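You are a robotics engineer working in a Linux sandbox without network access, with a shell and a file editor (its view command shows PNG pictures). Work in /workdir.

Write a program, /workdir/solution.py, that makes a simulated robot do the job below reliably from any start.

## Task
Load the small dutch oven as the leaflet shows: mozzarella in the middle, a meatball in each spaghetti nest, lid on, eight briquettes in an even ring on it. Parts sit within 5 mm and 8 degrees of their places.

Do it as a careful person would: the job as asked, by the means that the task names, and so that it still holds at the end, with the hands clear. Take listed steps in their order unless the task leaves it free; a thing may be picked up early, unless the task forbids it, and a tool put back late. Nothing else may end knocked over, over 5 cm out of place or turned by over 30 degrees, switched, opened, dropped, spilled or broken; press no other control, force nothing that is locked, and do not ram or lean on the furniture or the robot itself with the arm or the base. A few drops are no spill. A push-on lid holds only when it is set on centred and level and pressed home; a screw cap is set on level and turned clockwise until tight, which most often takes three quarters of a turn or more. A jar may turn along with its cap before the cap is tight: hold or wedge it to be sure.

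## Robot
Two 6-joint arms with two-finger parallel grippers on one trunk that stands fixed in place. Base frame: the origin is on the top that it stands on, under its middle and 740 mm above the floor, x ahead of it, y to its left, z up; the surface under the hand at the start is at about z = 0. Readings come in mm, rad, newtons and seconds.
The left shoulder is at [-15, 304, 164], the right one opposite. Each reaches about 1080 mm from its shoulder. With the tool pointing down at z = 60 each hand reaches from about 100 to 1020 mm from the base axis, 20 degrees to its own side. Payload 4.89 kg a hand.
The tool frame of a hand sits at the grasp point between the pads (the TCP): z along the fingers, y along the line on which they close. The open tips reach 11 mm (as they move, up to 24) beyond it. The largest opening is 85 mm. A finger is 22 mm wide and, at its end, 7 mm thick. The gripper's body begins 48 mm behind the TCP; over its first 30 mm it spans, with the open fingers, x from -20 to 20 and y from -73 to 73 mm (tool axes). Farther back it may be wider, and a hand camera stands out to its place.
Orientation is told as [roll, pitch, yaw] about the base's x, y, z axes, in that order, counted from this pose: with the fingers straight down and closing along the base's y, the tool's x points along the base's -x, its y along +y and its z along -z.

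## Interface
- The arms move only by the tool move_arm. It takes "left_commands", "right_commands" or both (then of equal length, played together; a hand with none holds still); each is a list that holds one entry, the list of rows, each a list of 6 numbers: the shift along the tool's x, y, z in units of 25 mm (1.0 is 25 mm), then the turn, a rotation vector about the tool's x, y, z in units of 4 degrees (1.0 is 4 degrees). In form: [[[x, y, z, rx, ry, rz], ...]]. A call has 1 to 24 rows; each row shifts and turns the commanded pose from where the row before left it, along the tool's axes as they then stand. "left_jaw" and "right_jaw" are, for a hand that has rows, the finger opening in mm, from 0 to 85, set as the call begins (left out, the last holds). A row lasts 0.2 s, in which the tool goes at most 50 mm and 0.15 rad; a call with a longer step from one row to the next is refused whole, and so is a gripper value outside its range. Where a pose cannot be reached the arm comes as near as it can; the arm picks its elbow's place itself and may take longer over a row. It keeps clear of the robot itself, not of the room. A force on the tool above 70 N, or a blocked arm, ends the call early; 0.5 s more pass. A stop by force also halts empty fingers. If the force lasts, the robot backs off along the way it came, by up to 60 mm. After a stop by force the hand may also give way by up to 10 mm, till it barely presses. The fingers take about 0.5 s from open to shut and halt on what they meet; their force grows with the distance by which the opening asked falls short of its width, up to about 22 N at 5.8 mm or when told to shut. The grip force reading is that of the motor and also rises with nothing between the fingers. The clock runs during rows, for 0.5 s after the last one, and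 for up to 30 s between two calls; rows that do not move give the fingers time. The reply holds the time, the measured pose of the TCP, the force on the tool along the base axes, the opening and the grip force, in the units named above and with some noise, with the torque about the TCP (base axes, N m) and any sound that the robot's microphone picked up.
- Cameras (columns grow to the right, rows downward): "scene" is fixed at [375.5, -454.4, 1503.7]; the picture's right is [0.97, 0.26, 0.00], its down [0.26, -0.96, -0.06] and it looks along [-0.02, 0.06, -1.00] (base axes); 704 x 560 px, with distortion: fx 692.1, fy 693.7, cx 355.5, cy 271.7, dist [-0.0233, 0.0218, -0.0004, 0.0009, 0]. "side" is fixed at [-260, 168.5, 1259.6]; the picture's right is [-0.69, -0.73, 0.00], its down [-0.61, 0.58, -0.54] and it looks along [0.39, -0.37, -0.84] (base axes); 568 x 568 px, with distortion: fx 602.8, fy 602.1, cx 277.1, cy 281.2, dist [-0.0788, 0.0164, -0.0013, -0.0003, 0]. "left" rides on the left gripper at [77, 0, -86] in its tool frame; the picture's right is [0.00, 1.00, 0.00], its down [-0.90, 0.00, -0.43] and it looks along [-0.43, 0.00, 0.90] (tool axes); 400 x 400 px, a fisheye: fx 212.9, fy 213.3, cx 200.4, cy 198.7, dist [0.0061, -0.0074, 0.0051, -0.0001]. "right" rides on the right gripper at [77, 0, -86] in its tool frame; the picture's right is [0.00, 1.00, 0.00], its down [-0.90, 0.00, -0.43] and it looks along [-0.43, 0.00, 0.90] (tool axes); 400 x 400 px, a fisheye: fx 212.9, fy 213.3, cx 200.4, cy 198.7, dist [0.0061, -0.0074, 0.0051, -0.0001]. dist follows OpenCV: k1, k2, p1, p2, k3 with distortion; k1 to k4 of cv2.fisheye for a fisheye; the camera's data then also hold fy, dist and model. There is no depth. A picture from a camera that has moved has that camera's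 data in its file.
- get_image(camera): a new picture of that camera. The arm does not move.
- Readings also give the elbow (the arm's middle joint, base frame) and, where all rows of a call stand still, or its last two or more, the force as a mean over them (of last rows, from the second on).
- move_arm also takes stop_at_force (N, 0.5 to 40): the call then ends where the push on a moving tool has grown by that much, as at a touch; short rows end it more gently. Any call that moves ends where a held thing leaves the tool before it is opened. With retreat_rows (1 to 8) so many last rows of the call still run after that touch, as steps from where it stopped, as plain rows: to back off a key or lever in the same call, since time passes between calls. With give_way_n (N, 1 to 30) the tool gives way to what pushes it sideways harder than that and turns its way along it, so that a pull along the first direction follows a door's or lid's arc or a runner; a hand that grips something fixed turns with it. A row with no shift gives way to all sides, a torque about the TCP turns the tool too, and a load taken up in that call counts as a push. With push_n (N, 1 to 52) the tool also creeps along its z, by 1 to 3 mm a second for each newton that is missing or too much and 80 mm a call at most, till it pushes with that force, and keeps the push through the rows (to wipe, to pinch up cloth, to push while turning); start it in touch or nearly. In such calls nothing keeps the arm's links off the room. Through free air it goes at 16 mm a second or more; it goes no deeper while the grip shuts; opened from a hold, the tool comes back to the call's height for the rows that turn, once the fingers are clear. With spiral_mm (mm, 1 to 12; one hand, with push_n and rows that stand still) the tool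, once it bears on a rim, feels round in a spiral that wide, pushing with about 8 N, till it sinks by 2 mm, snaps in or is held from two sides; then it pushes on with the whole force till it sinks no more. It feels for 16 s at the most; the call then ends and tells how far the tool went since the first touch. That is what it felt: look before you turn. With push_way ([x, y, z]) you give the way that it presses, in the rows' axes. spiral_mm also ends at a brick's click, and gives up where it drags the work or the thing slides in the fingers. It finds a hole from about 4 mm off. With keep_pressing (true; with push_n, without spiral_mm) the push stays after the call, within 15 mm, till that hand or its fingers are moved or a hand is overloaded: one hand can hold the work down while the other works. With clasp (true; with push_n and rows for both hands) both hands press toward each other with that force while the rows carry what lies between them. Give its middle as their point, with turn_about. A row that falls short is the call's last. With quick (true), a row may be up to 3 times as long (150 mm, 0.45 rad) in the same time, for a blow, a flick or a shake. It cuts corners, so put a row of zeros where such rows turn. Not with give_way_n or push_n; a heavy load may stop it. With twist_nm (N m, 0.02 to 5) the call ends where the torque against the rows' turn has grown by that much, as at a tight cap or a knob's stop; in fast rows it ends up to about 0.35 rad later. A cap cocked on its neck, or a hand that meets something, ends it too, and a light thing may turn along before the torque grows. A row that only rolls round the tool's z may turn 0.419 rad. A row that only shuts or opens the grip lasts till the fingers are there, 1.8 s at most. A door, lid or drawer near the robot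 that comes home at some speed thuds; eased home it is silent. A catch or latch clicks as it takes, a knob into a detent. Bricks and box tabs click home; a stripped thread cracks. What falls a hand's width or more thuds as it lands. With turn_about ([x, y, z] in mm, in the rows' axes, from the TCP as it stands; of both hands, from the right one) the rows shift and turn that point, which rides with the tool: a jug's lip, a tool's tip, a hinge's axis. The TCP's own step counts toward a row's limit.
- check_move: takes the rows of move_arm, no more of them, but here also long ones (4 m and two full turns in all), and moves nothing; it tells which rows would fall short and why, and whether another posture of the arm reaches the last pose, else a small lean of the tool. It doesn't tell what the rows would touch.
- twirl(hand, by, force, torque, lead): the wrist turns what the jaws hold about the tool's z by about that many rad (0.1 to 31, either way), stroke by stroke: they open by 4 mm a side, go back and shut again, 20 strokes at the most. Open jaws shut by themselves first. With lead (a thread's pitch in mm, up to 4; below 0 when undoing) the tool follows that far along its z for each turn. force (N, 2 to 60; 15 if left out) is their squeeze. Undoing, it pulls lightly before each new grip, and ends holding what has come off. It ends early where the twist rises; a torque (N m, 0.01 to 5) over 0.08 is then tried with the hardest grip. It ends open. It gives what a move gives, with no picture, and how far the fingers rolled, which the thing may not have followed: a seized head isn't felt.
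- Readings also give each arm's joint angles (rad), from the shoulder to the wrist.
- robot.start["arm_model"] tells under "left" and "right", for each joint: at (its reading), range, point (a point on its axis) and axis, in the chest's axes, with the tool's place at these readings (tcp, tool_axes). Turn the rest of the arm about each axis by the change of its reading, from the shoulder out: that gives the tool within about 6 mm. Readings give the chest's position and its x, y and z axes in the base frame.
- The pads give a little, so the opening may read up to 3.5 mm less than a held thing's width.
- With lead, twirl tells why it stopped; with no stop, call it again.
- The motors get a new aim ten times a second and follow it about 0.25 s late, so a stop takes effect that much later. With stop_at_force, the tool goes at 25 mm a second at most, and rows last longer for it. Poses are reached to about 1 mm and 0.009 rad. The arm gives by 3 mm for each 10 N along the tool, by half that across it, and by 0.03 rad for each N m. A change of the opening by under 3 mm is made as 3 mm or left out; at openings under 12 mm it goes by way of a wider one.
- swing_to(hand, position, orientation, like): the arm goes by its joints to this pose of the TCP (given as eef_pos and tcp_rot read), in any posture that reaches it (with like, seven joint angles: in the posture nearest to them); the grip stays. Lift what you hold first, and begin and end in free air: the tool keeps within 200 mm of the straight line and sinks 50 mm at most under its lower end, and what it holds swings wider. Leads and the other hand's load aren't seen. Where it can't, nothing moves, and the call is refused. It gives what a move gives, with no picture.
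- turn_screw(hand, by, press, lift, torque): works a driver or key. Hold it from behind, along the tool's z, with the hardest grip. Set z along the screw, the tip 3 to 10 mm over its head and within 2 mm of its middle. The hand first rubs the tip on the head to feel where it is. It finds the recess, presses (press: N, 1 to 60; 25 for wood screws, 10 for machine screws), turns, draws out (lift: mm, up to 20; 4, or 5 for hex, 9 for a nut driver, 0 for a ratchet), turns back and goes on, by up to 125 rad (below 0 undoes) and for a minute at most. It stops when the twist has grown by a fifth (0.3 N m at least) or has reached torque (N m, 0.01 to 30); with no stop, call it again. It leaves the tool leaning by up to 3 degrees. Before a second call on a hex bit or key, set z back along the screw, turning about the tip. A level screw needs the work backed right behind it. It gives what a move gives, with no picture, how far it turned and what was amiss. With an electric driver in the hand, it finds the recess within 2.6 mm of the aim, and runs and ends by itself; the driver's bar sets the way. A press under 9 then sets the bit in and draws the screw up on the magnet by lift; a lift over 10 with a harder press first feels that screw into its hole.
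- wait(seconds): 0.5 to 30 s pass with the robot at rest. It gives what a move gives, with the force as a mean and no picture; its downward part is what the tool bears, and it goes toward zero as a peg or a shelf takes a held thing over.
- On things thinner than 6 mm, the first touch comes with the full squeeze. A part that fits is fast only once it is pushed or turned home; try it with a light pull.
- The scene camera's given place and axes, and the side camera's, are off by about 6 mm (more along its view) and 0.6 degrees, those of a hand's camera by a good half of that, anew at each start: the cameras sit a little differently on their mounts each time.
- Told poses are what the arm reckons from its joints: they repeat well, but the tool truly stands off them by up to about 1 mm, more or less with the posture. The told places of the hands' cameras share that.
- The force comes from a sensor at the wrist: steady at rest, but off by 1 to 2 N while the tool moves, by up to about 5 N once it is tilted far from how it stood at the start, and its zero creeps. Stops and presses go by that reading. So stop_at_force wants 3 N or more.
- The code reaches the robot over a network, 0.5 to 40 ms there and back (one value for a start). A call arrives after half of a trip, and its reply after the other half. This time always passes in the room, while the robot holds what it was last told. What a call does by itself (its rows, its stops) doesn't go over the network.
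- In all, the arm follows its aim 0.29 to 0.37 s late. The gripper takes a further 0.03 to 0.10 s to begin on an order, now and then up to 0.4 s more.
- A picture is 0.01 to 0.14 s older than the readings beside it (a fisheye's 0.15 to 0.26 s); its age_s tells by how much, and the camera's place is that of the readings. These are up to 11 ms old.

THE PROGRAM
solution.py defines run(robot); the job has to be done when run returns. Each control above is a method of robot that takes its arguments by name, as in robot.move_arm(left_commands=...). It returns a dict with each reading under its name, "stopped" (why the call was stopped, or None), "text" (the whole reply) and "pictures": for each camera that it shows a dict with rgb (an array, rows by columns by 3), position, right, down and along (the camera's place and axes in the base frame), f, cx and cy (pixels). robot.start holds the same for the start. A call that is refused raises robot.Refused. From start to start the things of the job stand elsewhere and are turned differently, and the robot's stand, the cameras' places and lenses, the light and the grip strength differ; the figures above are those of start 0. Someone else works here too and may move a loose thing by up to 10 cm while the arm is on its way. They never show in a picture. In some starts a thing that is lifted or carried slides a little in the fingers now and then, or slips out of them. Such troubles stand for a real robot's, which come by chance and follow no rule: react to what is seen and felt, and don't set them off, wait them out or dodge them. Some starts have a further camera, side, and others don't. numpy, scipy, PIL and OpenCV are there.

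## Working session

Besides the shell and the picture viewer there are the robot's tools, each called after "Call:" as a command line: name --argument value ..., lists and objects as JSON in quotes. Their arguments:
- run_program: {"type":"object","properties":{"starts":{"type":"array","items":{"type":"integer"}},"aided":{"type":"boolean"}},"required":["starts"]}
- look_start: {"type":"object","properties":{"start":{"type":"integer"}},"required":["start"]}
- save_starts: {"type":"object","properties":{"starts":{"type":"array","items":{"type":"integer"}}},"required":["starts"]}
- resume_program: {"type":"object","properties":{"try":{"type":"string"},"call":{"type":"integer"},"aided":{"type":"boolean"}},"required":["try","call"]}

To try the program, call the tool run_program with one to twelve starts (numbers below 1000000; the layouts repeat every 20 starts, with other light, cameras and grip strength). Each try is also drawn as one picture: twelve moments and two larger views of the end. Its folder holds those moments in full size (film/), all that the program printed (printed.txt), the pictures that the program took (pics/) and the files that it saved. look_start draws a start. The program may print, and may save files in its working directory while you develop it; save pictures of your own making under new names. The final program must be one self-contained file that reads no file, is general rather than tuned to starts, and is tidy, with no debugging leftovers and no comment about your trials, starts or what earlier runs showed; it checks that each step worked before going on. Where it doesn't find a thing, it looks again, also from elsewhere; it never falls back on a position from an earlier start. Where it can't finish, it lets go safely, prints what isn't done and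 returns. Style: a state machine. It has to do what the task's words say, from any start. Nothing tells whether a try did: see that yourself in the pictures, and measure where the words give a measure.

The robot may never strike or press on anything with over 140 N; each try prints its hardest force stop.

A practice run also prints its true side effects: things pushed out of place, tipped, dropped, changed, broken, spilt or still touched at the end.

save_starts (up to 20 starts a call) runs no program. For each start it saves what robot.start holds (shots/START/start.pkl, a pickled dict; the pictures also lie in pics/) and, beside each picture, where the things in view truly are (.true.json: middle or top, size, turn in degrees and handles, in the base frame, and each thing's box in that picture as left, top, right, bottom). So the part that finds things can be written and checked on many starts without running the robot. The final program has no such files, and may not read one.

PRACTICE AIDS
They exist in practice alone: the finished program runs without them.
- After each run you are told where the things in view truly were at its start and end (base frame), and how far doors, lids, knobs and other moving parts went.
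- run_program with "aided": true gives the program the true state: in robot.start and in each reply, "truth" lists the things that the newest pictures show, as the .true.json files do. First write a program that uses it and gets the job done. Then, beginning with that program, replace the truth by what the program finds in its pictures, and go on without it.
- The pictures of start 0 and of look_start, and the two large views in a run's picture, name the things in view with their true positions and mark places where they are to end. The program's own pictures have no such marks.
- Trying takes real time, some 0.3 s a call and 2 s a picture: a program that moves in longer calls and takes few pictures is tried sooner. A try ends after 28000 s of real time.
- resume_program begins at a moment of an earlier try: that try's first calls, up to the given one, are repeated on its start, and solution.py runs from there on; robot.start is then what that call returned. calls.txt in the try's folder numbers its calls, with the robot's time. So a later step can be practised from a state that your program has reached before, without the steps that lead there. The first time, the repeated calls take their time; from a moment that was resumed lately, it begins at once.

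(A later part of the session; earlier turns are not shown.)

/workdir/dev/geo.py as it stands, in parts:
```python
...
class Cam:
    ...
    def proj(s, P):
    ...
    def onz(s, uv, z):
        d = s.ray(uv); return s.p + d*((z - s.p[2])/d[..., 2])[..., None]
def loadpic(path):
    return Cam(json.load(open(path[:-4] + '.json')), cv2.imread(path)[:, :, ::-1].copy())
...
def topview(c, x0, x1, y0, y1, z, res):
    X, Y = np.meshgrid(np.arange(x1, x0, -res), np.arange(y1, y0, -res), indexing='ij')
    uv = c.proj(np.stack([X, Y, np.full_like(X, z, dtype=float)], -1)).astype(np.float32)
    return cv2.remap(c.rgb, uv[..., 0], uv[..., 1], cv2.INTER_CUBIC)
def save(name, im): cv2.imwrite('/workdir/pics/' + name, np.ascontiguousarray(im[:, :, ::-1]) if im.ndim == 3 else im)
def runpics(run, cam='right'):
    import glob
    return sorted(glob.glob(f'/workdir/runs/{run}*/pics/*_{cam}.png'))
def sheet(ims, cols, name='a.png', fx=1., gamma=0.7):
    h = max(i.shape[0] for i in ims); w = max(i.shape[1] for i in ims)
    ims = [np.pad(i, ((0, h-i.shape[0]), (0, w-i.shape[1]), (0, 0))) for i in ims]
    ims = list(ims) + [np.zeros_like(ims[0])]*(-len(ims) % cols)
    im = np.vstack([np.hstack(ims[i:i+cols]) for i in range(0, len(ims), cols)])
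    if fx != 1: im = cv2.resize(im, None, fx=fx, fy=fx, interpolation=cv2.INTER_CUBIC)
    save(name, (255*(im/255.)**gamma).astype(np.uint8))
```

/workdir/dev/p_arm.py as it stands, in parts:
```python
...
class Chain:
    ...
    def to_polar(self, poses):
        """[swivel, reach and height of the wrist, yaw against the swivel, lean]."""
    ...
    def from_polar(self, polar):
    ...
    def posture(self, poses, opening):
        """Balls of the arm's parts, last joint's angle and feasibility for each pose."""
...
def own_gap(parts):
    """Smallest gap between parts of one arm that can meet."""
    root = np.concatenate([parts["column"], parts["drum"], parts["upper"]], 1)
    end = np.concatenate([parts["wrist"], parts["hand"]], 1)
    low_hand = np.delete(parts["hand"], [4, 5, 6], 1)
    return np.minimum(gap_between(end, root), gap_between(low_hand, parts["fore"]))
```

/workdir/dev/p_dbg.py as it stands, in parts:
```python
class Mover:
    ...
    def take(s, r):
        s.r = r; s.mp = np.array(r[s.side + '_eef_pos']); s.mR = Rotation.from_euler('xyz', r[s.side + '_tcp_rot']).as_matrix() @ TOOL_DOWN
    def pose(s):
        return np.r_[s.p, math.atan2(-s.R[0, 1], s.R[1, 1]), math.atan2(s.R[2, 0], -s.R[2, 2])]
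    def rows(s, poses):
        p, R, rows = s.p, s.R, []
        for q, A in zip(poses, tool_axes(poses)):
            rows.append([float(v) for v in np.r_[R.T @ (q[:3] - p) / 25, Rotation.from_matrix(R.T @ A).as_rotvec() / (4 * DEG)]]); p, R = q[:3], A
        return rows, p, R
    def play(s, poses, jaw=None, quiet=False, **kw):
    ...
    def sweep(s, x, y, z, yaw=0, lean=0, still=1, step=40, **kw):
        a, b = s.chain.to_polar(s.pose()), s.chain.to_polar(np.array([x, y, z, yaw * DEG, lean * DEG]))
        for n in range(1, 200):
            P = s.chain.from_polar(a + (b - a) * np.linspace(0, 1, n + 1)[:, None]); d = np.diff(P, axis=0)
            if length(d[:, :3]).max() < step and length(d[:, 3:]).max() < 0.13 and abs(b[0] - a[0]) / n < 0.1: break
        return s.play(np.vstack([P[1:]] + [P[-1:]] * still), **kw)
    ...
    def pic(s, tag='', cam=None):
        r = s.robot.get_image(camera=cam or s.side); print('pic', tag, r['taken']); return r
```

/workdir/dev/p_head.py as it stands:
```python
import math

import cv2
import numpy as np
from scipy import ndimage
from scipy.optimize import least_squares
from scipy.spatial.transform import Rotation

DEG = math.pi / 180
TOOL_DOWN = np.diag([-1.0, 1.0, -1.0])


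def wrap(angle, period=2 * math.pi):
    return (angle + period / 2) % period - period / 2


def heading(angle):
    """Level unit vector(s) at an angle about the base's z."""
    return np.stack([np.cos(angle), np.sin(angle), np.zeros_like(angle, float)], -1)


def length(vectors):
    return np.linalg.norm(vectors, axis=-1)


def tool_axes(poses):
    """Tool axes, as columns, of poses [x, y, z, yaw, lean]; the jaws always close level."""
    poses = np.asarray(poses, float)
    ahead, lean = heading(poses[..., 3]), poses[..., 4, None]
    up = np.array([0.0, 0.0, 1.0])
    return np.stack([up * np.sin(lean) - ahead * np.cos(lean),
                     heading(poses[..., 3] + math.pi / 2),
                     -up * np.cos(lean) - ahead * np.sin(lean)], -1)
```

View /workdir/pics/a.png

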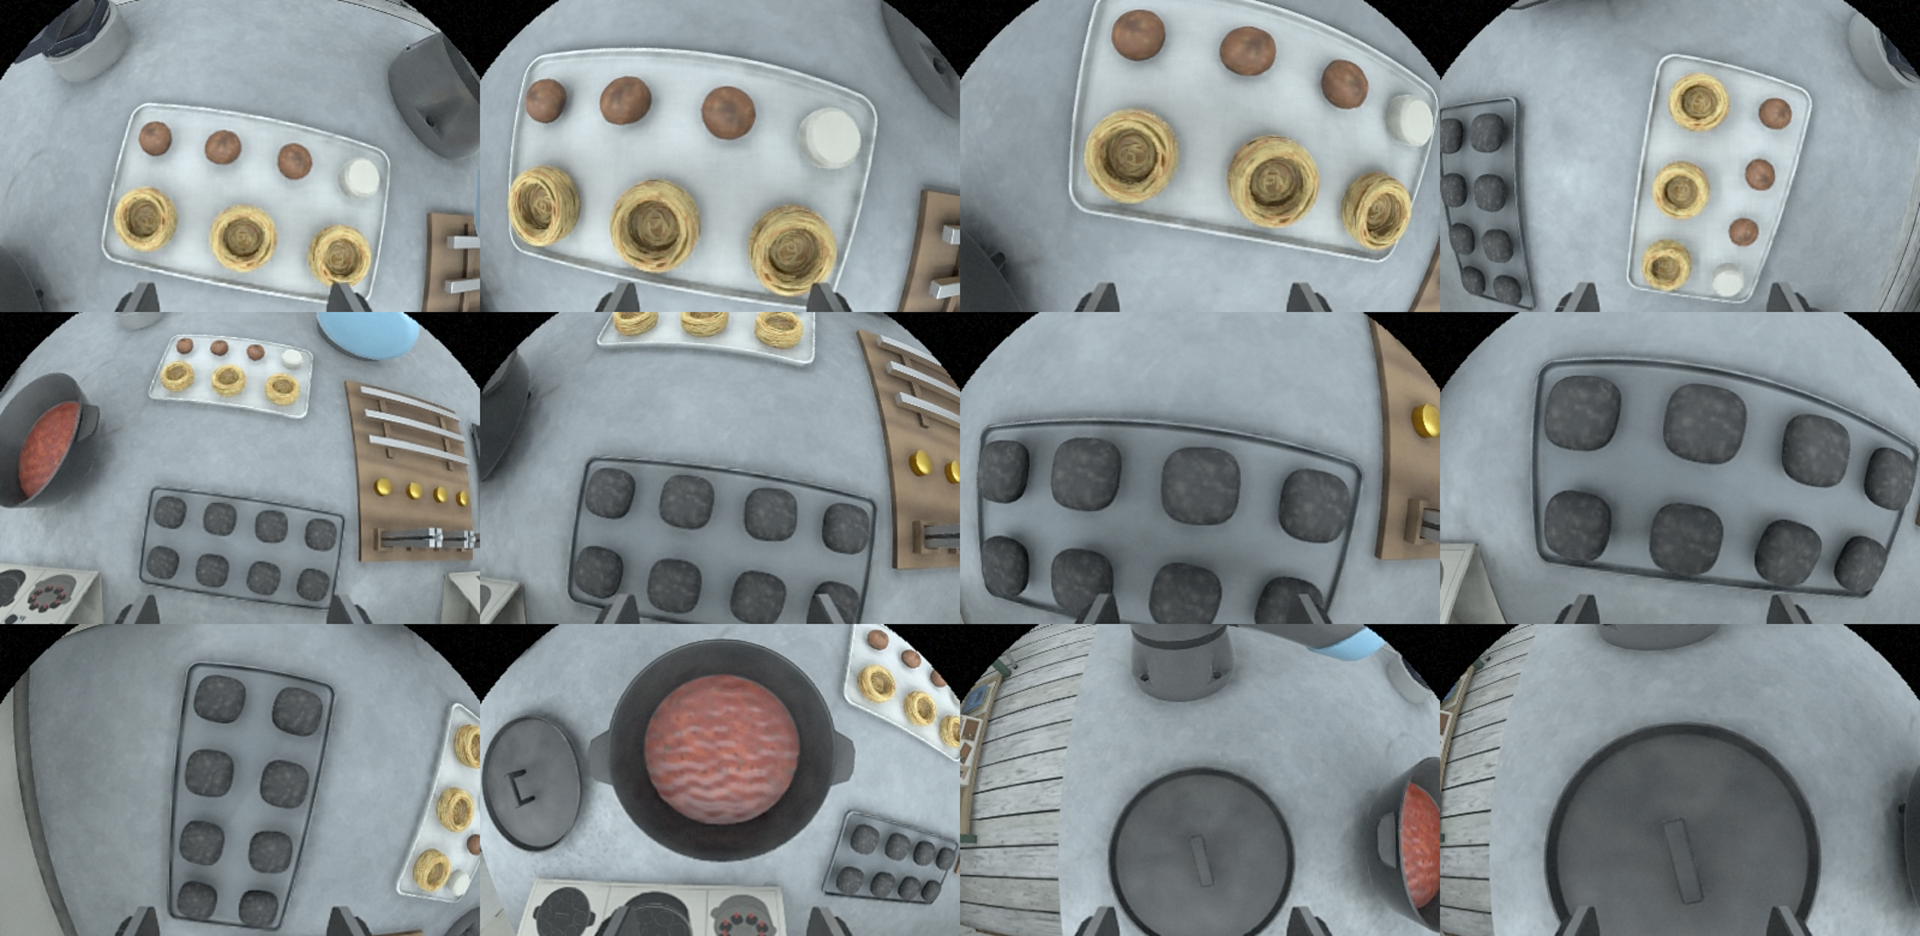

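```bash
cd /workdir/dev; cat > t5.py <<'EOF'
from geo import *
from scipy.optimize import least_squares
from scipy import ndimage
F=runpics('005'); C=[loadpic(f) for f in F]
for c in C:
    c.p0,c.Rr=c.p.copy(),c.R.copy(); f=cv2.GaussianBlur(c.rgb.astype(np.float32),(0,0),0.7); c.g=f.mean(2); c.red=f[...,0]-f[...,1]
def mount(m):
    for c in C: c.p=c.p0+c.Rr@m[:3]; c.R=c.Rr@Rot.from_rotvec(m[3:6]).as_matrix()
def edges(c,ch,ctr,r,z,pol,w):
    a=np.arange(0,360,4)*np.pi/180; N=np.stack([np.cos(a),np.sin(a),0*a],1); P=np.r_[ctr,z]+r*N
    uv=c.proj(P); T=c.proj(P+np.cross([0,0,1],N))-uv; n=np.stack([T[:,1],-T[:,0]],1); n/=np.linalg.norm(n,axis=1)[:,None]
    n*=np.sign(((c.proj(P+N)-uv)*n).sum(1))[:,None]
    s=np.arange(-w,w+.01,.25); q=uv[:,None]+n[:,None]*s[None,:,None]
    v=ndimage.map_coordinates(ch,[q[...,1],q[...,0]],order=3); g=pol*ndimage.gaussian_filter1d(v,2,axis=1,order=1)
    k=g[:,1:-1].argmax(1)+1; i=np.arange(len(k)); d=(g[i,k-1]-g[i,k+1])/(2*(g[i,k-1]-2*g[i,k]+g[i,k+1])-1e-9)
    e=uv+n*(s[k]+.25*d.clip(-1,1))[:,None]
    ok=(np.linalg.norm(e-200,axis=1)<220)&(e.min(1)>6)&(e.max(1)<394)&((e[:,1]<215)|((abs(e[:,0]-200)<55)&(e[:,1]<300)))&(g[i,k]>1.0)
    return e[ok],a[ok]
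x=np.r_[np.zeros(6),323,-100,105,110,89,35]
views=list(range(1,11))+[21]
for w in (6,3,2):
    mount(x); obs=[]
    for i in views:
        c=C[i]; inside=np.linalg.norm(c.p[:2]-x[6:8])<70
        e,a=edges(c,c.g,x[6:8],x[8],x[9],1,w); N=np.stack([np.cos(a),np.sin(a)],1)
        k=(abs(np.cos(a))>0.35)&(N@(c.p[:2]-x[6:8])<70); obs.append((i,0,e[k]))
        e,a=edges(c,c.red,x[6:8],x[10],x[11],-1,w); N=np.stack([np.cos(a),np.sin(a)],1)
        k=(N@(c.p[:2]-x[6:8])<100); obs.append((i,1,e[k]))
    def res(x,split=False):
        mount(x); R=[np.linalg.norm(C[i].onz(e,x[9+2*t])[:,:2]-x[6:8],axis=1)-x[8+2*t] for i,t,e in obs]
        return R if split else np.concatenate(R)
    r=least_squares(res,x,loss='soft_l1',f_scale=0.4); x=r.x
    print(x[:3].round(2),np.degrees(x[3:6]).round(2),x[6:].round(2))
print([(i,t,len(e),round(np.median(r),2),round(np.median(abs(r)),2)) for (i,t,e),r in zip(obs,res(x,True))])
np.save('m005.npy',x); mount(x)
sheet([topview(C[i],x[6]-140,x[6]+140,x[7]-140,x[7]+140,x[9],.5) for i in (1,2,8)]+[topview(C[i],347-140,347+140,-392-140,-392+140,51,.5) for i in (23,25,26)],3)
EOF
python3 t5.py | sed 's/np.float64//g'
```

```text
[-1.91 -1.25  1.  ] [-0.18  0.23 -0.07] [ 324.13 -100.05  103.82  104.12   87.63   33.35]
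[-2.   -1.3   0.95] [-0.19  0.25 -0.07] [ 324.13 -100.05  103.84  104.1    87.64   33.39]
[-1.99 -1.29  0.94] [-0.19  0.25 -0.07] [ 324.13 -100.05  103.84  104.1    87.65   33.38]
[(1, 0, 70, (-0.07), (0.16)), (1, 1, 80, (-0.02), (0.25)), (2, 0, 70, (0.07), (0.1)), (2, 1, 87, (0.08), (0.36)), (3, 0, 54, (-0.02), (0.18)), (3, 1, 67, (0.07), (0.33)), (4, 0, 51, (-0.14), (0.16)), (4, 1, 90, (-0.07), (0.4)), (5, 0, 44, (0.16), (0.16)), (5, 1, 70, (0.08), (0.37)), (6, 0, 46, (0.05), (0.1)), (6, 1, 67, (0.03), (0.42)), (7, 0, 70, (-0.11), (0.22)), (7, 1, 82, (0.05), (0.41)), (8, 0, 13, (0.07), (0.18)), (8, 1, 49, (0.03), (0.36)), (9, 0, 0, (nan), (nan)), (9, 1, 40, (-0.03), (0.31)), (10, 0, 0, (nan), (nan)), (10, 1, 40, (0.07), (0.54)), (21, 0, 70, (-0.01), (0.12)), (21, 1, 84, (0.06), (0.37))]
numpy/_core/fromnumeric.py:3860: RuntimeWarning: Mean of empty slice.
  return _methods._mean(a, axis=axis, dtype=dtype,
numpy/_core/_methods.py:144: RuntimeWarning: invalid value encountered in scalar divide
  ret = ret.dtype.type(ret / rcount)
```

View /workdir/pics/a.png

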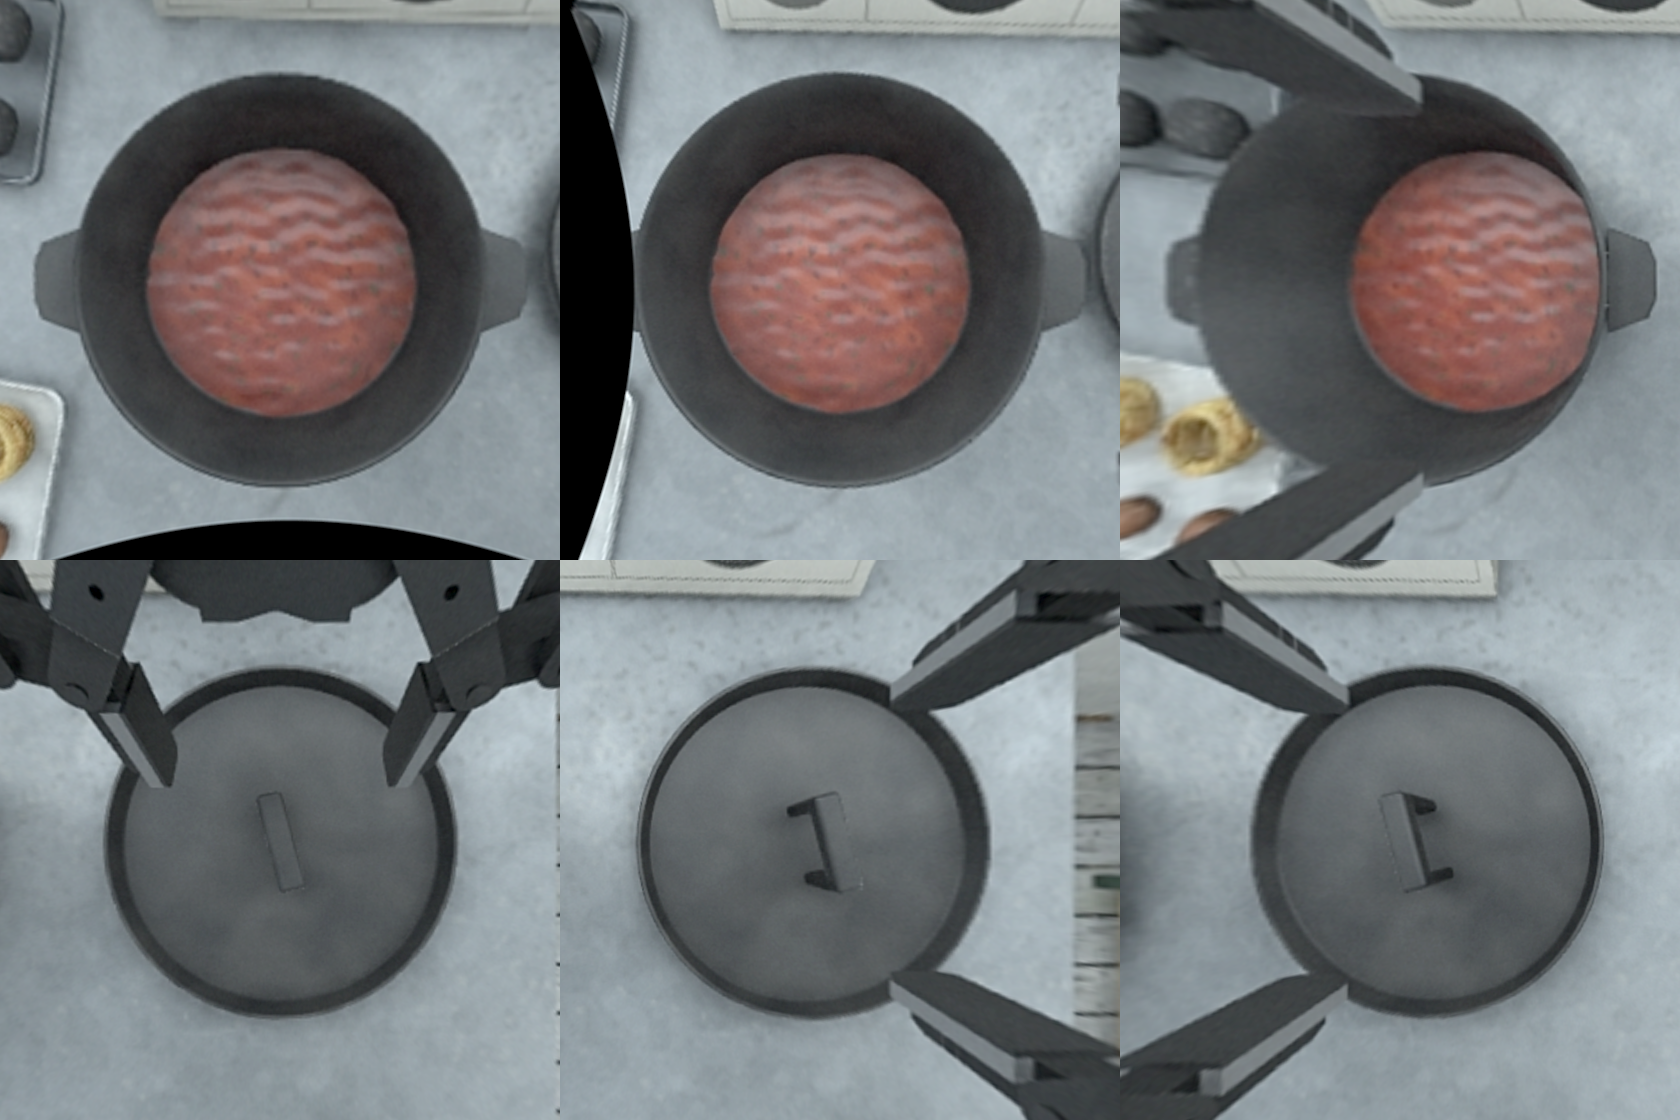

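```bash
cd /workdir/dev
cat > x2.py <<'EOF'

def run(robot):
    a = Mover(robot, 'right'); b = Mover(robot, 'left')
    y = {-567: -400, -411: -250, -607: -500}[round(a.p[1])]
    b.sweep(430, y + 190, 300, -100, 0)
    pol = a.chain.to_polar(a.pose()); pol[1:] = [380, 450, 0, 0]
    pol[0] = {-400: -36, -250: -12, -500: -56}[y] * DEG
    p = a.chain.from_polar(pol); a.sweep(*p[:3], p[3] / DEG, 0, step=15)
    for k in range(24):
        b.pic(str(a.r['right_joint angles'][:2]))
        P = np.array([pol - [i * 0.25 * DEG, 0, 0, 0, 0] for i in range(1, 11)]); pol = P[-1]
        a.play(a.chain.from_polar(P), quiet=True)
EOF
cat p_head.py p_arm.py p_dbg.py x2.py > ../solution.py
```

```text
(no output)
```

Call:
run_program --starts '[0,9]'

```text
start 0: the program crashed; ended at 32 s after 34 calls; force stops 0; side effects: small oven is still touched; picture: runs/006_start0/film.png
truly, at the start (base frame, mm): small oven lid middle [244.0, -683.0, 26.0], turned 104.0 degrees; mozzarella piece middle [240.0, -7.0, 15.0], turned 65.0 degrees; spaghetti nest middle [300.0, -44.0, 17.0], turned -115.0 degrees; frozen meatball middle [214.0, -61.0, 18.0], turned -115.0 degrees; spaghetti nest middle [265.0, -118.0, 17.0], turned -45.0 degrees; frozen meatball middle [188.0, -116.0, 18.0], turned -15.0 degrees; spaghetti nest middle [230.0, -193.0, 17.0], turned 25.0 degrees; frozen meatball middle [163.0, -170.0, 18.0], turned 85.0 degrees; quick-light briquette middle [436.0, -4.0, 17.0], turned -83.0 degrees; quick-light briquette middle [443.0, -72.0, 17.0], turned -79.0 degrees; quick-light briquette middle [450.0, -140.0, 17.0], turned -86.0 degrees; quick-light briquette middle [457.0, -207.0, 17.0], turned -89.0 degrees; quick-light briquette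 middle [504.0, 3.0, 17.0], turned -91.0 degrees; quick-light briquette middle [511.0, -65.0, 17.0], turned -90.0 degrees; quick-light briquette middle [517.0, -133.0, 17.0], turned -85.0 degrees; quick-light briquette middle [524.0, -200.0, 17.0], turned -91.0 degrees
truly, at the end (base frame, mm): small oven lid middle [244.0, -683.0, 26.0], turned 104.0 degrees; mozzarella piece middle [240.0, -7.0, 15.0], turned 65.0 degrees; spaghetti nest middle [300.0, -44.0, 17.0], turned -115.0 degrees; frozen meatball middle [214.0, -61.0, 18.0], turned -115.0 degrees; spaghetti nest middle [265.0, -118.0, 17.0], turned -45.0 degrees; frozen meatball middle [188.0, -116.0, 18.0], turned -15.0 degrees; spaghetti nest middle [230.0, -193.0, 17.0], turned 25.0 degrees; frozen meatball middle [163.0, -170.0, 18.0], turned 85.0 degrees; quick-light briquette middle [436.0, -4.0, 17.0], turned -83.0 degrees; quick-light briquette middle [443.0, -72.0, 17.0], turned -79.0 degrees; quick-light briquette middle [450.0, -140.0, 17.0], turned -86.0 degrees; quick-light briquette middle [457.0, -207.0, 17.0], turned -89.0 degrees; quick-light briquette middle [504.0, 3.0, 17.0], turned -91.0 degrees; quick-light briquette middle [511.0, -65.0, 17.0], turned -90.0 degrees; quick-light briquette middle [517.0, -133.0, 17.0], turned -85.0 degrees; quick-light briquette middle [524.0, -200.0, 17.0], turned -91.0 degrees
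XT ['the right upper arm leant on something, up to 37 N', 'stops so far: 5', 'stopped in row 4 (right hand): the arm was blocked (upper arm on something outside); the commanded pose is now the measured one']
go [ 337.  -712.6  372. ] [-66.   0.] err [10.9 10.3  0.3] [-0.1  -0.05  2.29] F [0.1, 0.5, 0.2] w 85.1 0.0 t 29.7 stopped in row 4 (right hand): the arm was blocked (upper arm on something outside); the commanded pose is now the measured one
pic [-1.115, -0.264] 
   TEXT ['the right upper arm leant on something, up to 29 N', 'stops so far: 6', 'stopped in row 2 (right hand): the arm was blocked (upper arm on something outside); the commanded pose is now the measured one']
go [ 323.9 -724.4  372. ] [-68.   0.] err [22.4 20.8  1. ] [-0.16 -0.07  4.67] F [0.2, 0.9, -0.2] w 85.1 0.1 t 30.6 stopped in row 2 (right hand): the arm was blocked (upper arm on something outside); the commanded pose is now the measured one
pic [-1.121, -0.262] 
   TEXT ['the right upper arm leant on something, up to 36 N', 'stops so far: 7', 'stopped in row 2 (right hand): the arm was blocked; the commanded pose is now the measured one']
go [ 310.4 -735.7  372. ] [-71.   0.] err [35.6 32.   1.4] [-0.16 -0.07  7.17] F [0.1, 0.8, -0.4] w 85.1 0.1 t 31.4 stopped in row 2 (right hand): the arm was blocked; the commanded pose is now the measured one
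pic [-1.121, -0.264] 
   TEXT ['the right upper arm leant on something, up to 49 N', 'stops so far: 8', 'stopped in row 2 (right hand): the arm was blocked; the commanded pose is now the measured one']
go [ 296.4 -746.3  372. ] [-73.   0.] err [49.1 41.8  2.1] [-0.12 -0.17  9.67] F [0.3, 0.8, -0.8] w 85.1 0.0 t 32.1 stopped in row 2 (right hand): the arm was blocked; the commanded pose is now the measured one
pic [-1.122, -0.264] 
Traceback (most recent call last):
  File "solution.py", line 186, in run
    a.play(a.chain.from_polar(P), quiet=True)
    ~~~~~~^^^^^^^^^^^^^^^^^^^^^^^^^^^^^^^^^^^
  File "solution.py", line 154, in play
    r = s.robot.move_arm(**a, **kw); s.take(r)
Refused: row 1 steps farther than a row can; nothing moved

start 9: the program crashed; ended at 22 s after 22 calls; force stops 0; side effects: small oven is still touched; picture: runs/006_start9/film.png
truly, at the start (base frame, mm): small oven lid middle [286.0, -589.0, 26.0], turned 145.0 degrees; mozzarella piece middle [113.0, 114.0, 15.0], turned 107.0 degrees; spaghetti nest middle [182.0, 126.0, 17.0], turned -73.0 degrees; frozen meatball middle [130.0, 56.0, 18.0], turned -73.0 degrees; spaghetti nest middle [206.0, 48.0, 17.0], turned -3.0 degrees; frozen meatball middle [148.0, -1.0, 18.0], turned 27.0 degrees; spaghetti nest middle [230.0, -31.0, 17.0], turned 67.0 degrees; frozen meatball middle [165.0, -59.0, 18.0], turned 127.0 degrees; quick-light briquette middle [357.0, 138.0, 17.0], turned -90.0 degrees; quick-light briquette middle [357.0, 70.0, 17.0], turned -85.0 degrees; quick-light briquette middle [356.0, 2.0, 17.0], turned -93.0 degrees; quick-light briquette middle [355.0, -66.0, 17.0], turned -95.0 degrees; quick-light briquette middle [425.0, 137.0, 17.0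], turned -97.0 degrees; quick-light briquette middle [425.0, 69.0, 17.0], turned -97.0 degrees; quick-light briquette middle [424.0, 1.0, 17.0], turned -92.0 degrees; quick-light briquette middle [423.0, -67.0, 17.0], turned -97.0 degrees
truly, at the end (base frame, mm): small oven lid middle [286.0, -589.0, 26.0], turned 145.0 degrees; mozzarella piece middle [113.0, 114.0, 15.0], turned 107.0 degrees; spaghetti nest middle [182.0, 126.0, 17.0], turned -73.0 degrees; frozen meatball middle [130.0, 56.0, 18.0], turned -73.0 degrees; spaghetti nest middle [206.0, 48.0, 17.0], turned -3.0 degrees; frozen meatball middle [148.0, -1.0, 18.0], turned 27.0 degrees; spaghetti nest middle [230.0, -31.0, 17.0], turned 67.0 degrees; frozen meatball middle [165.0, -59.0, 18.0], turned 127.0 degrees; quick-light briquette middle [357.0, 138.0, 17.0], turned -90.0 degrees; quick-light briquette middle [357.0, 70.0, 17.0], turned -85.0 degrees; quick-light briquette middle [356.0, 2.0, 17.0], turned -93.0 degrees; quick-light briquette middle [355.0, -66.0, 17.0], turned -95.0 degrees; quick-light briquette middle [425.0, 137.0, 17.0], turned -97.0 degrees; quick-light briquette middle [425.0, 69.0, 17.0], turned -97.0 degrees; quick-light briquette middle [424.0, 1.0, 17.0], turned -92.0 degrees; quick-light briquette middle [423.0, -67.0, 17.0], turned -97.0 degrees
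n row 3 (right hand): the arm was blocked; the commanded pose is now the measured one']
go [ 459.4 -473.1  372. ] [-27.   0.] err [ 2.1 17.4  0.4] [-0.21  0.23  2.48] F [0.6, 0.2, 0.3] w 85.1 0.0 t 19.4 stopped in row 3 (right hand): the arm was blocked; the commanded pose is now the measured one
pic [-0.424, -0.258] 
   TEXT ['the right upper arm leant on something, up to 70 N', 'hardest press of base, trunk or arm so far: 34 N', 'stops so far: 3', 'stopped in row 3 (right hand): the arm was blocked (upper arm on something outside); the commanded pose is now the measured one']
go [ 456.7 -490.5  372. ] [-29.   0.] err [ 3.2 20.2 -0.1] [-0.1   0.18  3.09] F [0.3, 0.7, 0.1] w 85.1 0.1 t 20.4 stopped in row 3 (right hand): the arm was blocked (upper arm on something outside); the commanded pose is now the measured one
pic [-0.463, -0.26] 
   TEXT ['the right upper arm leant on something, up to 43 N', 'hardest press of base, trunk or arm so far: 38 N', 'stops so far: 4', 'stopped in row 2 (right hand): the arm was blocked; the commanded pose is now the measured one']
go [ 453.3 -507.7  372. ] [-32.   0.] err [ 6.4 35.9  0.8] [-0.2   0.11  5.3 ] F [-0.3, 0.5, 0.5] w 85.1 0.0 t 21.2 stopped in row 2 (right hand): the arm was blocked; the commanded pose is now the measured one
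pic [-0.466, -0.26] 
   TEXT ['the right upper arm leant on something, up to 41 N', 'hardest press of base, trunk or arm so far: 38 N', 'stops so far: 5', 'stopped in row 2 (right hand): the arm was blocked; the commanded pose is now the measured one']
go [ 449.1 -524.8  372. ] [-34.   0.] err [10.4 52.7  1.3] [-0.26  0.02  7.69] F [-0.1, 0.9, 0.3] w 85.1 0.1 t 22.0 stopped in row 2 (right hand): the arm was blocked; the commanded pose is now the measured one
pic [-0.466, -0.262] 
Traceback (most recent call last):
  File "solution.py", line 186, in run
    a.play(a.chain.from_polar(P), quiet=True)
    ~~~~~~^^^^^^^^^^^^^^^^^^^^^^^^^^^^^^^^^^^
  File "solution.py", line 154, in play
    r = s.robot.move_arm(**a, **kw); s.take(r)
Refused: row 1 steps farther than a row can; nothing moved
```

```bash
cd /workdir/dev; for s in 0 9; do grep -E "^pic|TEXT" ../runs/006_start$s/printed.txt | cut -c1-90 | head -22 | tail -12; done; cat > t6.py <<'EOF'
from geo import *
from scipy.optimize import least_squares
from scipy import ndimage
import re,sys
src=open('t5.py').read(); exec(src[src.index('def edges'):src.index('x=np.r_')])
for s,ctr in ((0,[324.,-400]),(9,[274.,-250])):
    F=runpics(f'006_start{s}','left')[1:]; J=[float(m) for m in re.findall(r'pic \[(-?[\d.]+)',open(f'../runs/006_start{s}/printed.txt').read())]
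    x=np.array(ctr); first=None
    for f,j in zip(F,J):
        c=loadpic(f); g=cv2.GaussianBlur(c.rgb.astype(np.float32),(0,0),0.7); red=g[...,0]-g[...,1]
        for w in (6,3):
            e,a=edges(c,red,x,87.6,33.4,-1,w); N=np.stack([np.cos(a),np.sin(a)],1); e=e[N@(c.p[:2]-x)<100]
            x=least_squares(lambda x:np.linalg.norm(c.onz(e,33.4)[:,:2]-x,axis=1)-87.6,x,loss='soft_l1',f_scale=.4).x
        if first is None: first=x.copy()
        p=np.array(ctr)+x-first-[60,-420]
        print(s,round(np.degrees(j),1),(x-first).round(1),'pot in drum frame (along drum, across)',round(p@[-np.sin(j),np.cos(j)],1),round(p@[np.cos(j),np.sin(j)],1))
EOF
python3 t6.py
```

```text
   TEXT ['the right upper arm leant on something, up to 52 N', 'stops so far: 2', 'stopped
pic [-0.988, -0.265] 
   TEXT ['the right upper arm leant on something, up to 39 N', 'stops so far: 3', 'stopped
pic [-1.031, -0.265] 
   TEXT ['the right upper arm leant on something, up to 28 N', 'stops so far: 4', 'stopped
pic [-1.031, -0.265] 
   TEXT ['the right upper arm leant on something, up to 37 N', 'stops so far: 5', 'stopped
pic [-1.115, -0.264] 
   TEXT ['the right upper arm leant on something, up to 29 N', 'stops so far: 6', 'stopped
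pic [-1.121, -0.262] 
   TEXT ['the right upper arm leant on something, up to 36 N', 'stops so far: 7', 'stopped
pic [-1.121, -0.264] 
pic [-0.346, -0.264] 
pic [-0.393, -0.264] 
   TEXT ['the right upper arm leant on something, up to 19 N', 'stops so far: 1', 'stopped
pic [-0.415, -0.258] 
   TEXT ['the right upper arm leant on something, up to 47 N', 'hardest press of base, tru
pic [-0.424, -0.258] 
   TEXT ['the right upper arm leant on something, up to 70 N', 'hardest press of base, tru
pic [-0.463, -0.26] 
   TEXT ['the right upper arm leant on something, up to 43 N', 'hardest press of base, tru
pic [-0.466, -0.26] 
   TEXT ['the right upper arm leant on something, up to 41 N', 'hardest press of base, tru
pic [-0.466, -0.262] 
0 -36.0 [0. 0.] pot in drum frame (along drum, across) 171.3 201.9
0 -38.7 [-0.4 -0.2] pot in drum frame (along drum, across) 180.2 193.4
0 -41.2 [-0.2  0. ] pot in drum frame (along drum, across) 188.8 185.3
0 -43.8 [-0.3  0.1] pot in drum frame (along drum, across) 196.9 176.5
0 -46.2 [ 0.  -0.2] pot in drum frame (along drum, across) 204.2 168.5
0 -48.7 [0.  0.1] pot in drum frame (along drum, across) 211.6 159.2
0 -51.4 [-0. -0.] pot in drum frame (along drum, across) 218.7 149.1
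0 -53.9 [ 0.  -0.1] pot in drum frame (along drum, across) 225.1 139.4
0 -54.4 [ 0.3 -0.1] pot in drum frame (along drum, across) 226.4 137.8
0 -56.6 [ 3.7 -2.9] pot in drum frame (along drum, across) 232.9 133.0
0 -59.1 [ 7.7 -5.1] pot in drum frame (along drum, across) 240.7 126.9
0 -59.1 [ 7.9 -5.1] pot in drum frame (along drum, across) 240.9 126.9
0 -63.9 [ 14.5 -10.2] pot in drum frame (along drum, across) 254.4 113.8
0 -64.2 [ 14.8 -10.3] pot in drum frame (along drum, across) 255.3 112.5
0 -64.2 [ 15.1 -10.7] pot in drum frame (along drum, across) 255.4 113.0
0 -64.3 [ 15.2 -10.7] pot in drum frame (along drum, across) 255.6 112.7
9 -12.2 [0. 0.] pot in drum frame (along drum, across) 211.4 173.2
9 -14.7 [0.4 0.1] pot in drum frame (along drum, across) 219.0 164.1
9 -17.2 [ 0.3 -0.2] pot in drum frame (along drum, across) 225.5 154.6
9 -19.8 [0.5 0.1] pot in drum frame (along drum, across) 232.8 144.1
9 -22.5 [-0.2 -0.7] pot in drum frame (along drum, across) 238.3 132.7
9 -23.8 [-0.1 -0.8] pot in drum frame (along drum, across) 241.1 127.5
9 -24.3 [ 1.1 -0.4] pot in drum frame (along drum, across) 243.0 126.3
9 -26.5 [3.5 0. ] pot in drum frame (along drum, across) 249.3 118.7
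9 -26.7 [5.6 0.2] pot in drum frame (along drum, across) 250.7 119.7
9 -26.7 [ 5.1 -0. ] pot in drum frame (along drum, across) 250.3 119.3
```

```bash
cd /workdir/dev; cat > x2.py <<'EOF'

def run(robot):
    a = Mover(robot, 'right'); b = Mover(robot, 'left')
    b.sweep(430, -210, 300, -100, 0, quiet=True); b.pic()
    for reach, high in [(140, 380), (250, 380), (480, 380), (620, 350), (780, 250), (380, 450)]:
        pol = a.chain.to_polar(a.pose()); pol[0] = -44 * DEG
        p = a.chain.from_polar(pol); a.sweep(*p[:3], p[3] / DEG, 0, step=15, quiet=True)
        pol[1:] = [reach, high, 0, 0]; pol[0] = -50 * DEG if reach > 600 else pol[0]
        p = a.chain.from_polar(pol); a.sweep(*p[:3], p[3] / DEG, 0, step=15, quiet=True)
        for k in range(50):
            P = np.array([pol - [i * 0.2 * DEG, 0, 0, 0, 0] for i in range(1, 6)]); pol = P[-1]
            rows, a.p, a.R = a.rows(a.chain.from_polar(P)); a.p = a.p.copy()
            r = robot.move_arm(right_commands=[rows]); a.take(r)
            if r['stopped'] or 'leant' in r['text']: break
        if r['stopped']: a.p, a.R = a.mp.copy(), a.mR.copy()
        print('RESULT', reach, high, (np.array(r['right_joint angles'][:2]) / DEG).round(1), r['text'].split('\n')[-3:] if r['stopped'] or 'leant' in r['text'] else 'free')
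        b.pic(str(a.r['right_joint angles'][:2]))
    pol[0] = -44 * DEG; p = a.chain.from_polar(pol); a.sweep(*p[:3], p[3] / DEG, 0, step=15, quiet=True)
EOF
cat p_head.py p_arm.py p_dbg.py x2.py > ../solution.py
```

```text
(no output)
```

Call:
run_program --starts '[0]' --aided true

```text
start 0: the program ran to its end; ended at 137 s after 82 calls; force stops 1, the hardest at 82 N; side effects: none; picture: runs/007_start0/film.png
truly, at the start (base frame, mm): small oven lid middle [244.0, -683.0, 26.0], turned 104.0 degrees; mozzarella piece middle [240.0, -7.0, 15.0], turned 65.0 degrees; spaghetti nest middle [300.0, -44.0, 17.0], turned -115.0 degrees; frozen meatball middle [214.0, -61.0, 18.0], turned -115.0 degrees; spaghetti nest middle [265.0, -118.0, 17.0], turned -45.0 degrees; frozen meatball middle [188.0, -116.0, 18.0], turned -15.0 degrees; spaghetti nest middle [230.0, -193.0, 17.0], turned 25.0 degrees; frozen meatball middle [163.0, -170.0, 18.0], turned 85.0 degrees; quick-light briquette middle [436.0, -4.0, 17.0], turned -83.0 degrees; quick-light briquette middle [443.0, -72.0, 17.0], turned -79.0 degrees; quick-light briquette middle [450.0, -140.0, 17.0], turned -86.0 degrees; quick-light briquette middle [457.0, -207.0, 17.0], turned -89.0 degrees; quick-light briquette middle [504.0, 3.0, 17.0], turned -91.0 degrees; quick-light briquette middle [511.0, -65.0, 17.0], turned -90.0 degrees; quick-light briquette middle [517.0, -133.0, 17.0], turned -85.0 degrees; quick-light briquette middle [524.0, -200.0, 17.0], turned -91.0 degrees
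truly, at the end (base frame, mm): small oven lid middle [244.0, -683.0, 26.0], turned 104.0 degrees; mozzarella piece middle [240.0, -7.0, 15.0], turned 65.0 degrees; spaghetti nest middle [300.0, -44.0, 17.0], turned -115.0 degrees; frozen meatball middle [214.0, -61.0, 18.0], turned -115.0 degrees; spaghetti nest middle [265.0, -118.0, 17.0], turned -45.0 degrees; frozen meatball middle [188.0, -116.0, 18.0], turned -15.0 degrees; spaghetti nest middle [230.0, -193.0, 17.0], turned 25.0 degrees; frozen meatball middle [163.0, -170.0, 18.0], turned 85.0 degrees; quick-light briquette middle [436.0, -4.0, 17.0], turned -83.0 degrees; quick-light briquette middle [443.0, -72.0, 17.0], turned -79.0 degrees; quick-light briquette middle [450.0, -140.0, 17.0], turned -86.0 degrees; quick-light briquette middle [457.0, -207.0, 17.0], turned -89.0 degrees; quick-light briquette middle [504.0, 3.0, 17.0], turned -91.0 degrees; quick-light briquette middle [511.0, -65.0, 17.0], turned -90.0 degrees; quick-light briquette middle [517.0, -133.0, 17.0], turned -85.0 degrees; quick-light briquette middle [524.0, -200.0, 17.0], turned -91.0 degrees
press of base, trunk or arm so far: 34 N']
pic [-0.951, -0.597] 
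   TEXT ['the right upper arm leant on something, up to 7 N', 'hardest press of base, trunk or arm so far: 34 N']
   TEXT ['hardest press of base, trunk or arm so far: 34 N']
RESULT 480 380 [-55.3  -0.6] ['chest position: [0.0, -0.1, 163.9]', 'chest axes: [[1.0, 0.0, 0.0001], [0.0, 1.0, -0.0001], [-0.0001, 0.0001, 1.0]]', 'hardest press of base, trunk or arm so far: 34 N']
pic [-0.965, -0.01] 
   TEXT ['the right upper arm leant on something, up to 9 N', 'hardest press of base, trunk or arm so far: 34 N']
   TEXT ['hardest press of base, trunk or arm so far: 34 N']
RESULT 620 350 [-56.8  18.8] ['hardest press of base, trunk or arm so far: 39 N', 'stops so far: 1', 'stopped in row 5 (right hand): the arm was blocked (upper arm on something outside); the commanded pose is now the measured one']
pic [-0.991, 0.328] 
   TEXT ['the right upper arm leant on something, up to 26 N', 'hardest press of base, trunk or arm so far: 39 N', 'stops so far: 1']
   TEXT ['hardest press of base, trunk or arm so far: 39 N', 'stops so far: 1']
RESULT 780 250 [-58.8  43.8] ['chest axes: [[1.0, 0.0, 0.0], [0.0, 1.0, -0.0001], [0.0, 0.0001, 1.0]]', 'hardest press of base, trunk or arm so far: 39 N', 'stops so far: 1']
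pic [-1.026, 0.764] 
   TEXT ['the right upper arm leant on something, up to 9 N', 'hardest press of base, trunk or arm so far: 39 N', 'stops so far: 2, the hardest at 82 N', 'stopped in row 15 (right hand): the force on the tool passed its limit at 82 N (the readings are from after the stop); the commanded pose is now the measured one']
go [ 714.2 -865.4  172. ] [-44.   0.] err [-20.9 -25.6   6.7] [ 2.25 -4.75 -0.5 ] F [-0.7, -0.5, 0.4] w 67.5 0.0 t 108.7 stopped in row 15 (right hand): the force on the tool passed its limit at 82 N (the readings are from after the stop); the commanded pose is now the measured one
   TEXT ['hardest press of base, trunk or arm so far: 39 N', 'stops so far: 2, the hardest at 82 N']
   TEXT ['hardest press of base, trunk or arm so far: 39 N', 'stops so far: 2, the hardest at 82 N']
RESULT 380 450 [-55.6 -14.7] ['hardest press of base, trunk or arm so far: 39 N', 'stops so far: 3, the hardest at 82 N', 'stopped in row 5 (right hand): the arm was blocked; the commanded pose is now the measured one']
pic [-0.97, -0.257] 
   TEXT ['the right upper arm leant on something, up to 16 N', 'hardest press of base, trunk or arm so far: 39 N', 'stops so far: 3, the hardest at 82 N']
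```

```bash
cd /workdir/dev; cat > x3.py <<'EOF'

def run(robot):
    a = Mover(robot, 'right'); b = Mover(robot, 'left')
    pol = np.array([0., 200, 480, 0, 0]); p = a.chain.from_polar(pol); a.sweep(*p[:3], p[3] / DEG, 0, quiet=True)
    pol = np.array([-40 * DEG, 200, 480, 0, 0]); p = a.chain.from_polar(pol); a.sweep(*p[:3], p[3] / DEG, 0)
    b.sweep(330, -30, 250, 0, 0, jaw=0)
    j = a.r['right_joint angles'][0]; side = heading(j + math.pi / 2); out = heading(np.array(j)); S = a.chain.shoulder
    def check(tip, d):
        z = d / length(d); y = np.cross(z, [0, 0, 1.]); y /= length(y); A = np.stack([np.cross(y, z), y, z], 1)
        if A[2, 0] < 0: A = A @ np.diag([-1, -1, 1.])
        rows = []; p, R = b.p, b.R
        for q in (tip - 100 * z, tip - 24 * z):
            rows.append([float(v) for v in np.r_[R.T @ (q - p) / 25, Rotation.from_matrix(R.T @ A).as_rotvec() / (4 * DEG)]]); p, R = q, A
        return robot.check_move(left_commands=[rows])
    first = True
    for lat, ang, d in [(0, 0, -side)] + [(0, 0, -side)][:0]:
        pass
    up = np.array([0, 0, 1.])
    for name, base, d in [('axis', S, side + 0.3 * up), ('axis+30out', S + 30 * out, side + 0.3 * up), ('axis+50out', S + 50 * out, side + .3 * up), ('axis+70out', S + 70 * out, side + .3 * up),
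                          ('axis-30', S - 30 * out, side + .3 * up), ('axis-50', S - 50 * out, side + .3 * up), ('axis-70', S - 70 * out, side + .3 * up), ('axis-90', S - 90 * out, side + .3 * up)]:
        lo, hi = 120., 300.
        for k in range(8):
            m = (lo + hi) / 2; r = check(base + m * side, -d)
            if first or k == 7: print(round(m), r['text'][:400].replace('\n', ' | ')); first = False
            if 'short' in r['text'] and 'no row' not in r['text'].lower(): lo = m
            else: hi = m
        print('RESULT', name, round(hi, 1))
EOF
cat p_head.py p_arm.py p_dbg.py x3.py > ../solution.py
```

```text
(no output)
```

Call:
run_program --starts '[13]' --aided true

```text
start 13: the program ran to its end; ended at 10 s after 67 calls; force stops 0; side effects: none; picture: runs/008_start13/film.png
truly, at the start (base frame, mm): small oven lid middle [347.0, -392.0, 26.0], turned 15.0 degrees; mozzarella piece middle [175.0, 284.0, 15.0], turned 80.0 degrees; spaghetti nest middle [243.0, 263.0, 17.0], turned -100.0 degrees; frozen meatball middle [164.0, 225.0, 18.0], turned -100.0 degrees; spaghetti nest middle [228.0, 183.0, 17.0], turned -30.0 degrees; frozen meatball middle [154.0, 166.0, 18.0], turned 0.0 degrees; spaghetti nest middle [213.0, 102.0, 17.0], turned 40.0 degrees; frozen meatball middle [143.0, 107.0, 18.0], turned 100.0 degrees; quick-light briquette middle [463.0, 310.0, 17.0], turned -97.0 degrees; quick-light briquette middle [454.0, 242.0, 17.0], turned -93.0 degrees; quick-light briquette middle [444.0, 175.0, 17.0], turned -100.0 degrees; quick-light briquette middle [434.0, 108.0, 17.0], turned -103.0 degrees; quick-light briquette middle [531.0, 300.0, 17.0], turned -105.0 degrees; quick-light briquette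 middle [521.0, 233.0, 17.0], turned -104.0 degrees; quick-light briquette middle [511.0, 166.0, 17.0], turned -99.0 degrees; quick-light briquette middle [502.0, 98.0, 17.0], turned -105.0 degrees
truly, at the end (base frame, mm): small oven lid middle [347.0, -392.0, 26.0], turned 15.0 degrees; mozzarella piece middle [175.0, 284.0, 15.0], turned 80.0 degrees; spaghetti nest middle [243.0, 263.0, 17.0], turned -100.0 degrees; frozen meatball middle [164.0, 225.0, 18.0], turned -100.0 degrees; spaghetti nest middle [228.0, 183.0, 17.0], turned -30.0 degrees; frozen meatball middle [154.0, 166.0, 18.0], turned 0.0 degrees; spaghetti nest middle [213.0, 102.0, 17.0], turned 40.0 degrees; frozen meatball middle [143.0, 107.0, 18.0], turned 100.0 degrees; quick-light briquette middle [463.0, 310.0, 17.0], turned -97.0 degrees; quick-light briquette middle [454.0, 242.0, 17.0], turned -93.0 degrees; quick-light briquette middle [444.0, 175.0, 17.0], turned -100.0 degrees; quick-light briquette middle [434.0, 108.0, 17.0], turned -103.0 degrees; quick-light briquette middle [531.0, 300.0, 17.0], turned -105.0 degrees; quick-light briquette middle [521.0, 233.0, 17.0], turned -104.0 degrees; quick-light briquette middle [511.0, 166.0, 17.0], turned -99.0 degrees; quick-light briquette middle [502.0, 98.0, 17.0], turned -105.0 degrees
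go [ 299.3 -445.9  402. ] [-40.   0.] err [-0.3  0.4 -0.2] [ 0.    0.   -0.11] F [0.0, 0.6, 0.1] w 85.0 0.0 t 5.0 
go [330. -30. 250.] [-0.  0.] err [-0.3  0.1 -0.4] [0. 0. 0.] F [-0.5, -0.5, 0.4] w 0.0 22.5 t 9.0 
210 left hand would fall short: row 2 (row 2: the arm would meet the other arm; short by 15.0 mm and 0.0 rad; no clear posture reaches the last pose from here)
222 left hand would fall short: row 2 (row 2: the arm would meet the other arm; short by 4.0 mm and 0.0 rad; no clear posture reaches the last pose from here; it does with the tool turned by [-0.105, -0.122, 0.506] rad about the base axes)
RESULT axis 222.7
216 every row is in reach
RESULT axis+30out 216.3
208 left hand would fall short: row 2 (row 2: the arm would meet the other arm; short by 4.0 mm and 0.0 rad; no clear posture reaches the last pose from here; it does with the tool turned by [-0.052, -0.052, 0.244] rad about the base axes)
RESULT axis+50out 208.6
194 every row is in reach
RESULT axis+70out 193.8
223 every row is in reach
RESULT axis-30 223.4
221 left hand would fall short: row 2 (row 2: the arm would meet the other arm; short by 4.0 mm and 0.0 rad; no clear posture reaches the last pose from here; it does with the tool turned by [0.105, 0.122, -0.506] rad about the base axes)
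RESULT axis-50 221.2
215 left hand would fall short: row 2 (row 2: the arm would meet the other arm; short by 4.0 mm and 0.0 rad; no clear posture reaches the last pose from here; it does with the tool turned by [0.052, 0.052, -0.244] rad about the base axes)
RESULT axis-70 215.6
202 left hand would fall short: row 2 (row 2: the arm would meet the other arm; short by 4.0 mm and 0.0 rad; no clear posture reaches the last pose from here; it does with the tool turned by [0.052, 0.052, -0.244] rad about the base axes)
RESULT axis-90 203.0
```

```bash
cd /workdir/dev
cat > x3.py <<'EOF'

def run(robot):
    import pickle
    a = Mover(robot, 'right'); b = Mover(robot, 'left')
    b.sweep(330, 680, 400, 60, quiet=True); a.sweep(400, -300, 300, 0, jaw=60, quiet=True)
    rng = np.random.default_rng(0); N = 40000; out = []
    for mode in (0, 1):
        d = rng.uniform(120, 330, N) if mode == 0 else rng.uniform(300, 600, N); ang = rng.uniform(0, 50, N) * DEG
        P = np.c_[60 + d * np.cos(ang), -420 + d * np.sin(ang), rng.uniform(15, 250, N), rng.uniform(-np.pi, np.pi, N), rng.uniform(-10, 55, N).clip(0) * DEG]
        parts, roll, ok = a.chain.posture(P[:6000], 60); g = own_gap(parts); P = P[:6000]
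        k = np.nonzero(ok & (g > -15) & (g < 75))[0][:700 if mode == 0 else 200]
        for i in k:
            p0 = a.chain.to_polar(a.pose()); p1 = a.chain.to_polar(P[i]); mid = p1.copy(); mid[1] = max(mid[1], 350); mid[2] = 330
            W = a.chain.from_polar(np.array([p0 + (mid - p0) * t for t in (0.25, 0.5, 0.75, 1)] + [mid + (p1 - mid) * t for t in (0.5, 0.8, 1)]))
            rows, _, _ = a.rows(W)
            out.append((P[i], robot.check_move(right_commands=[rows])['text']))
    pickle.dump(out, open('checks.pkl', 'wb'))
EOF
cat p_head.py p_arm.py p_dbg.py x3.py > ../solution.py
```

```text
(no output)
```

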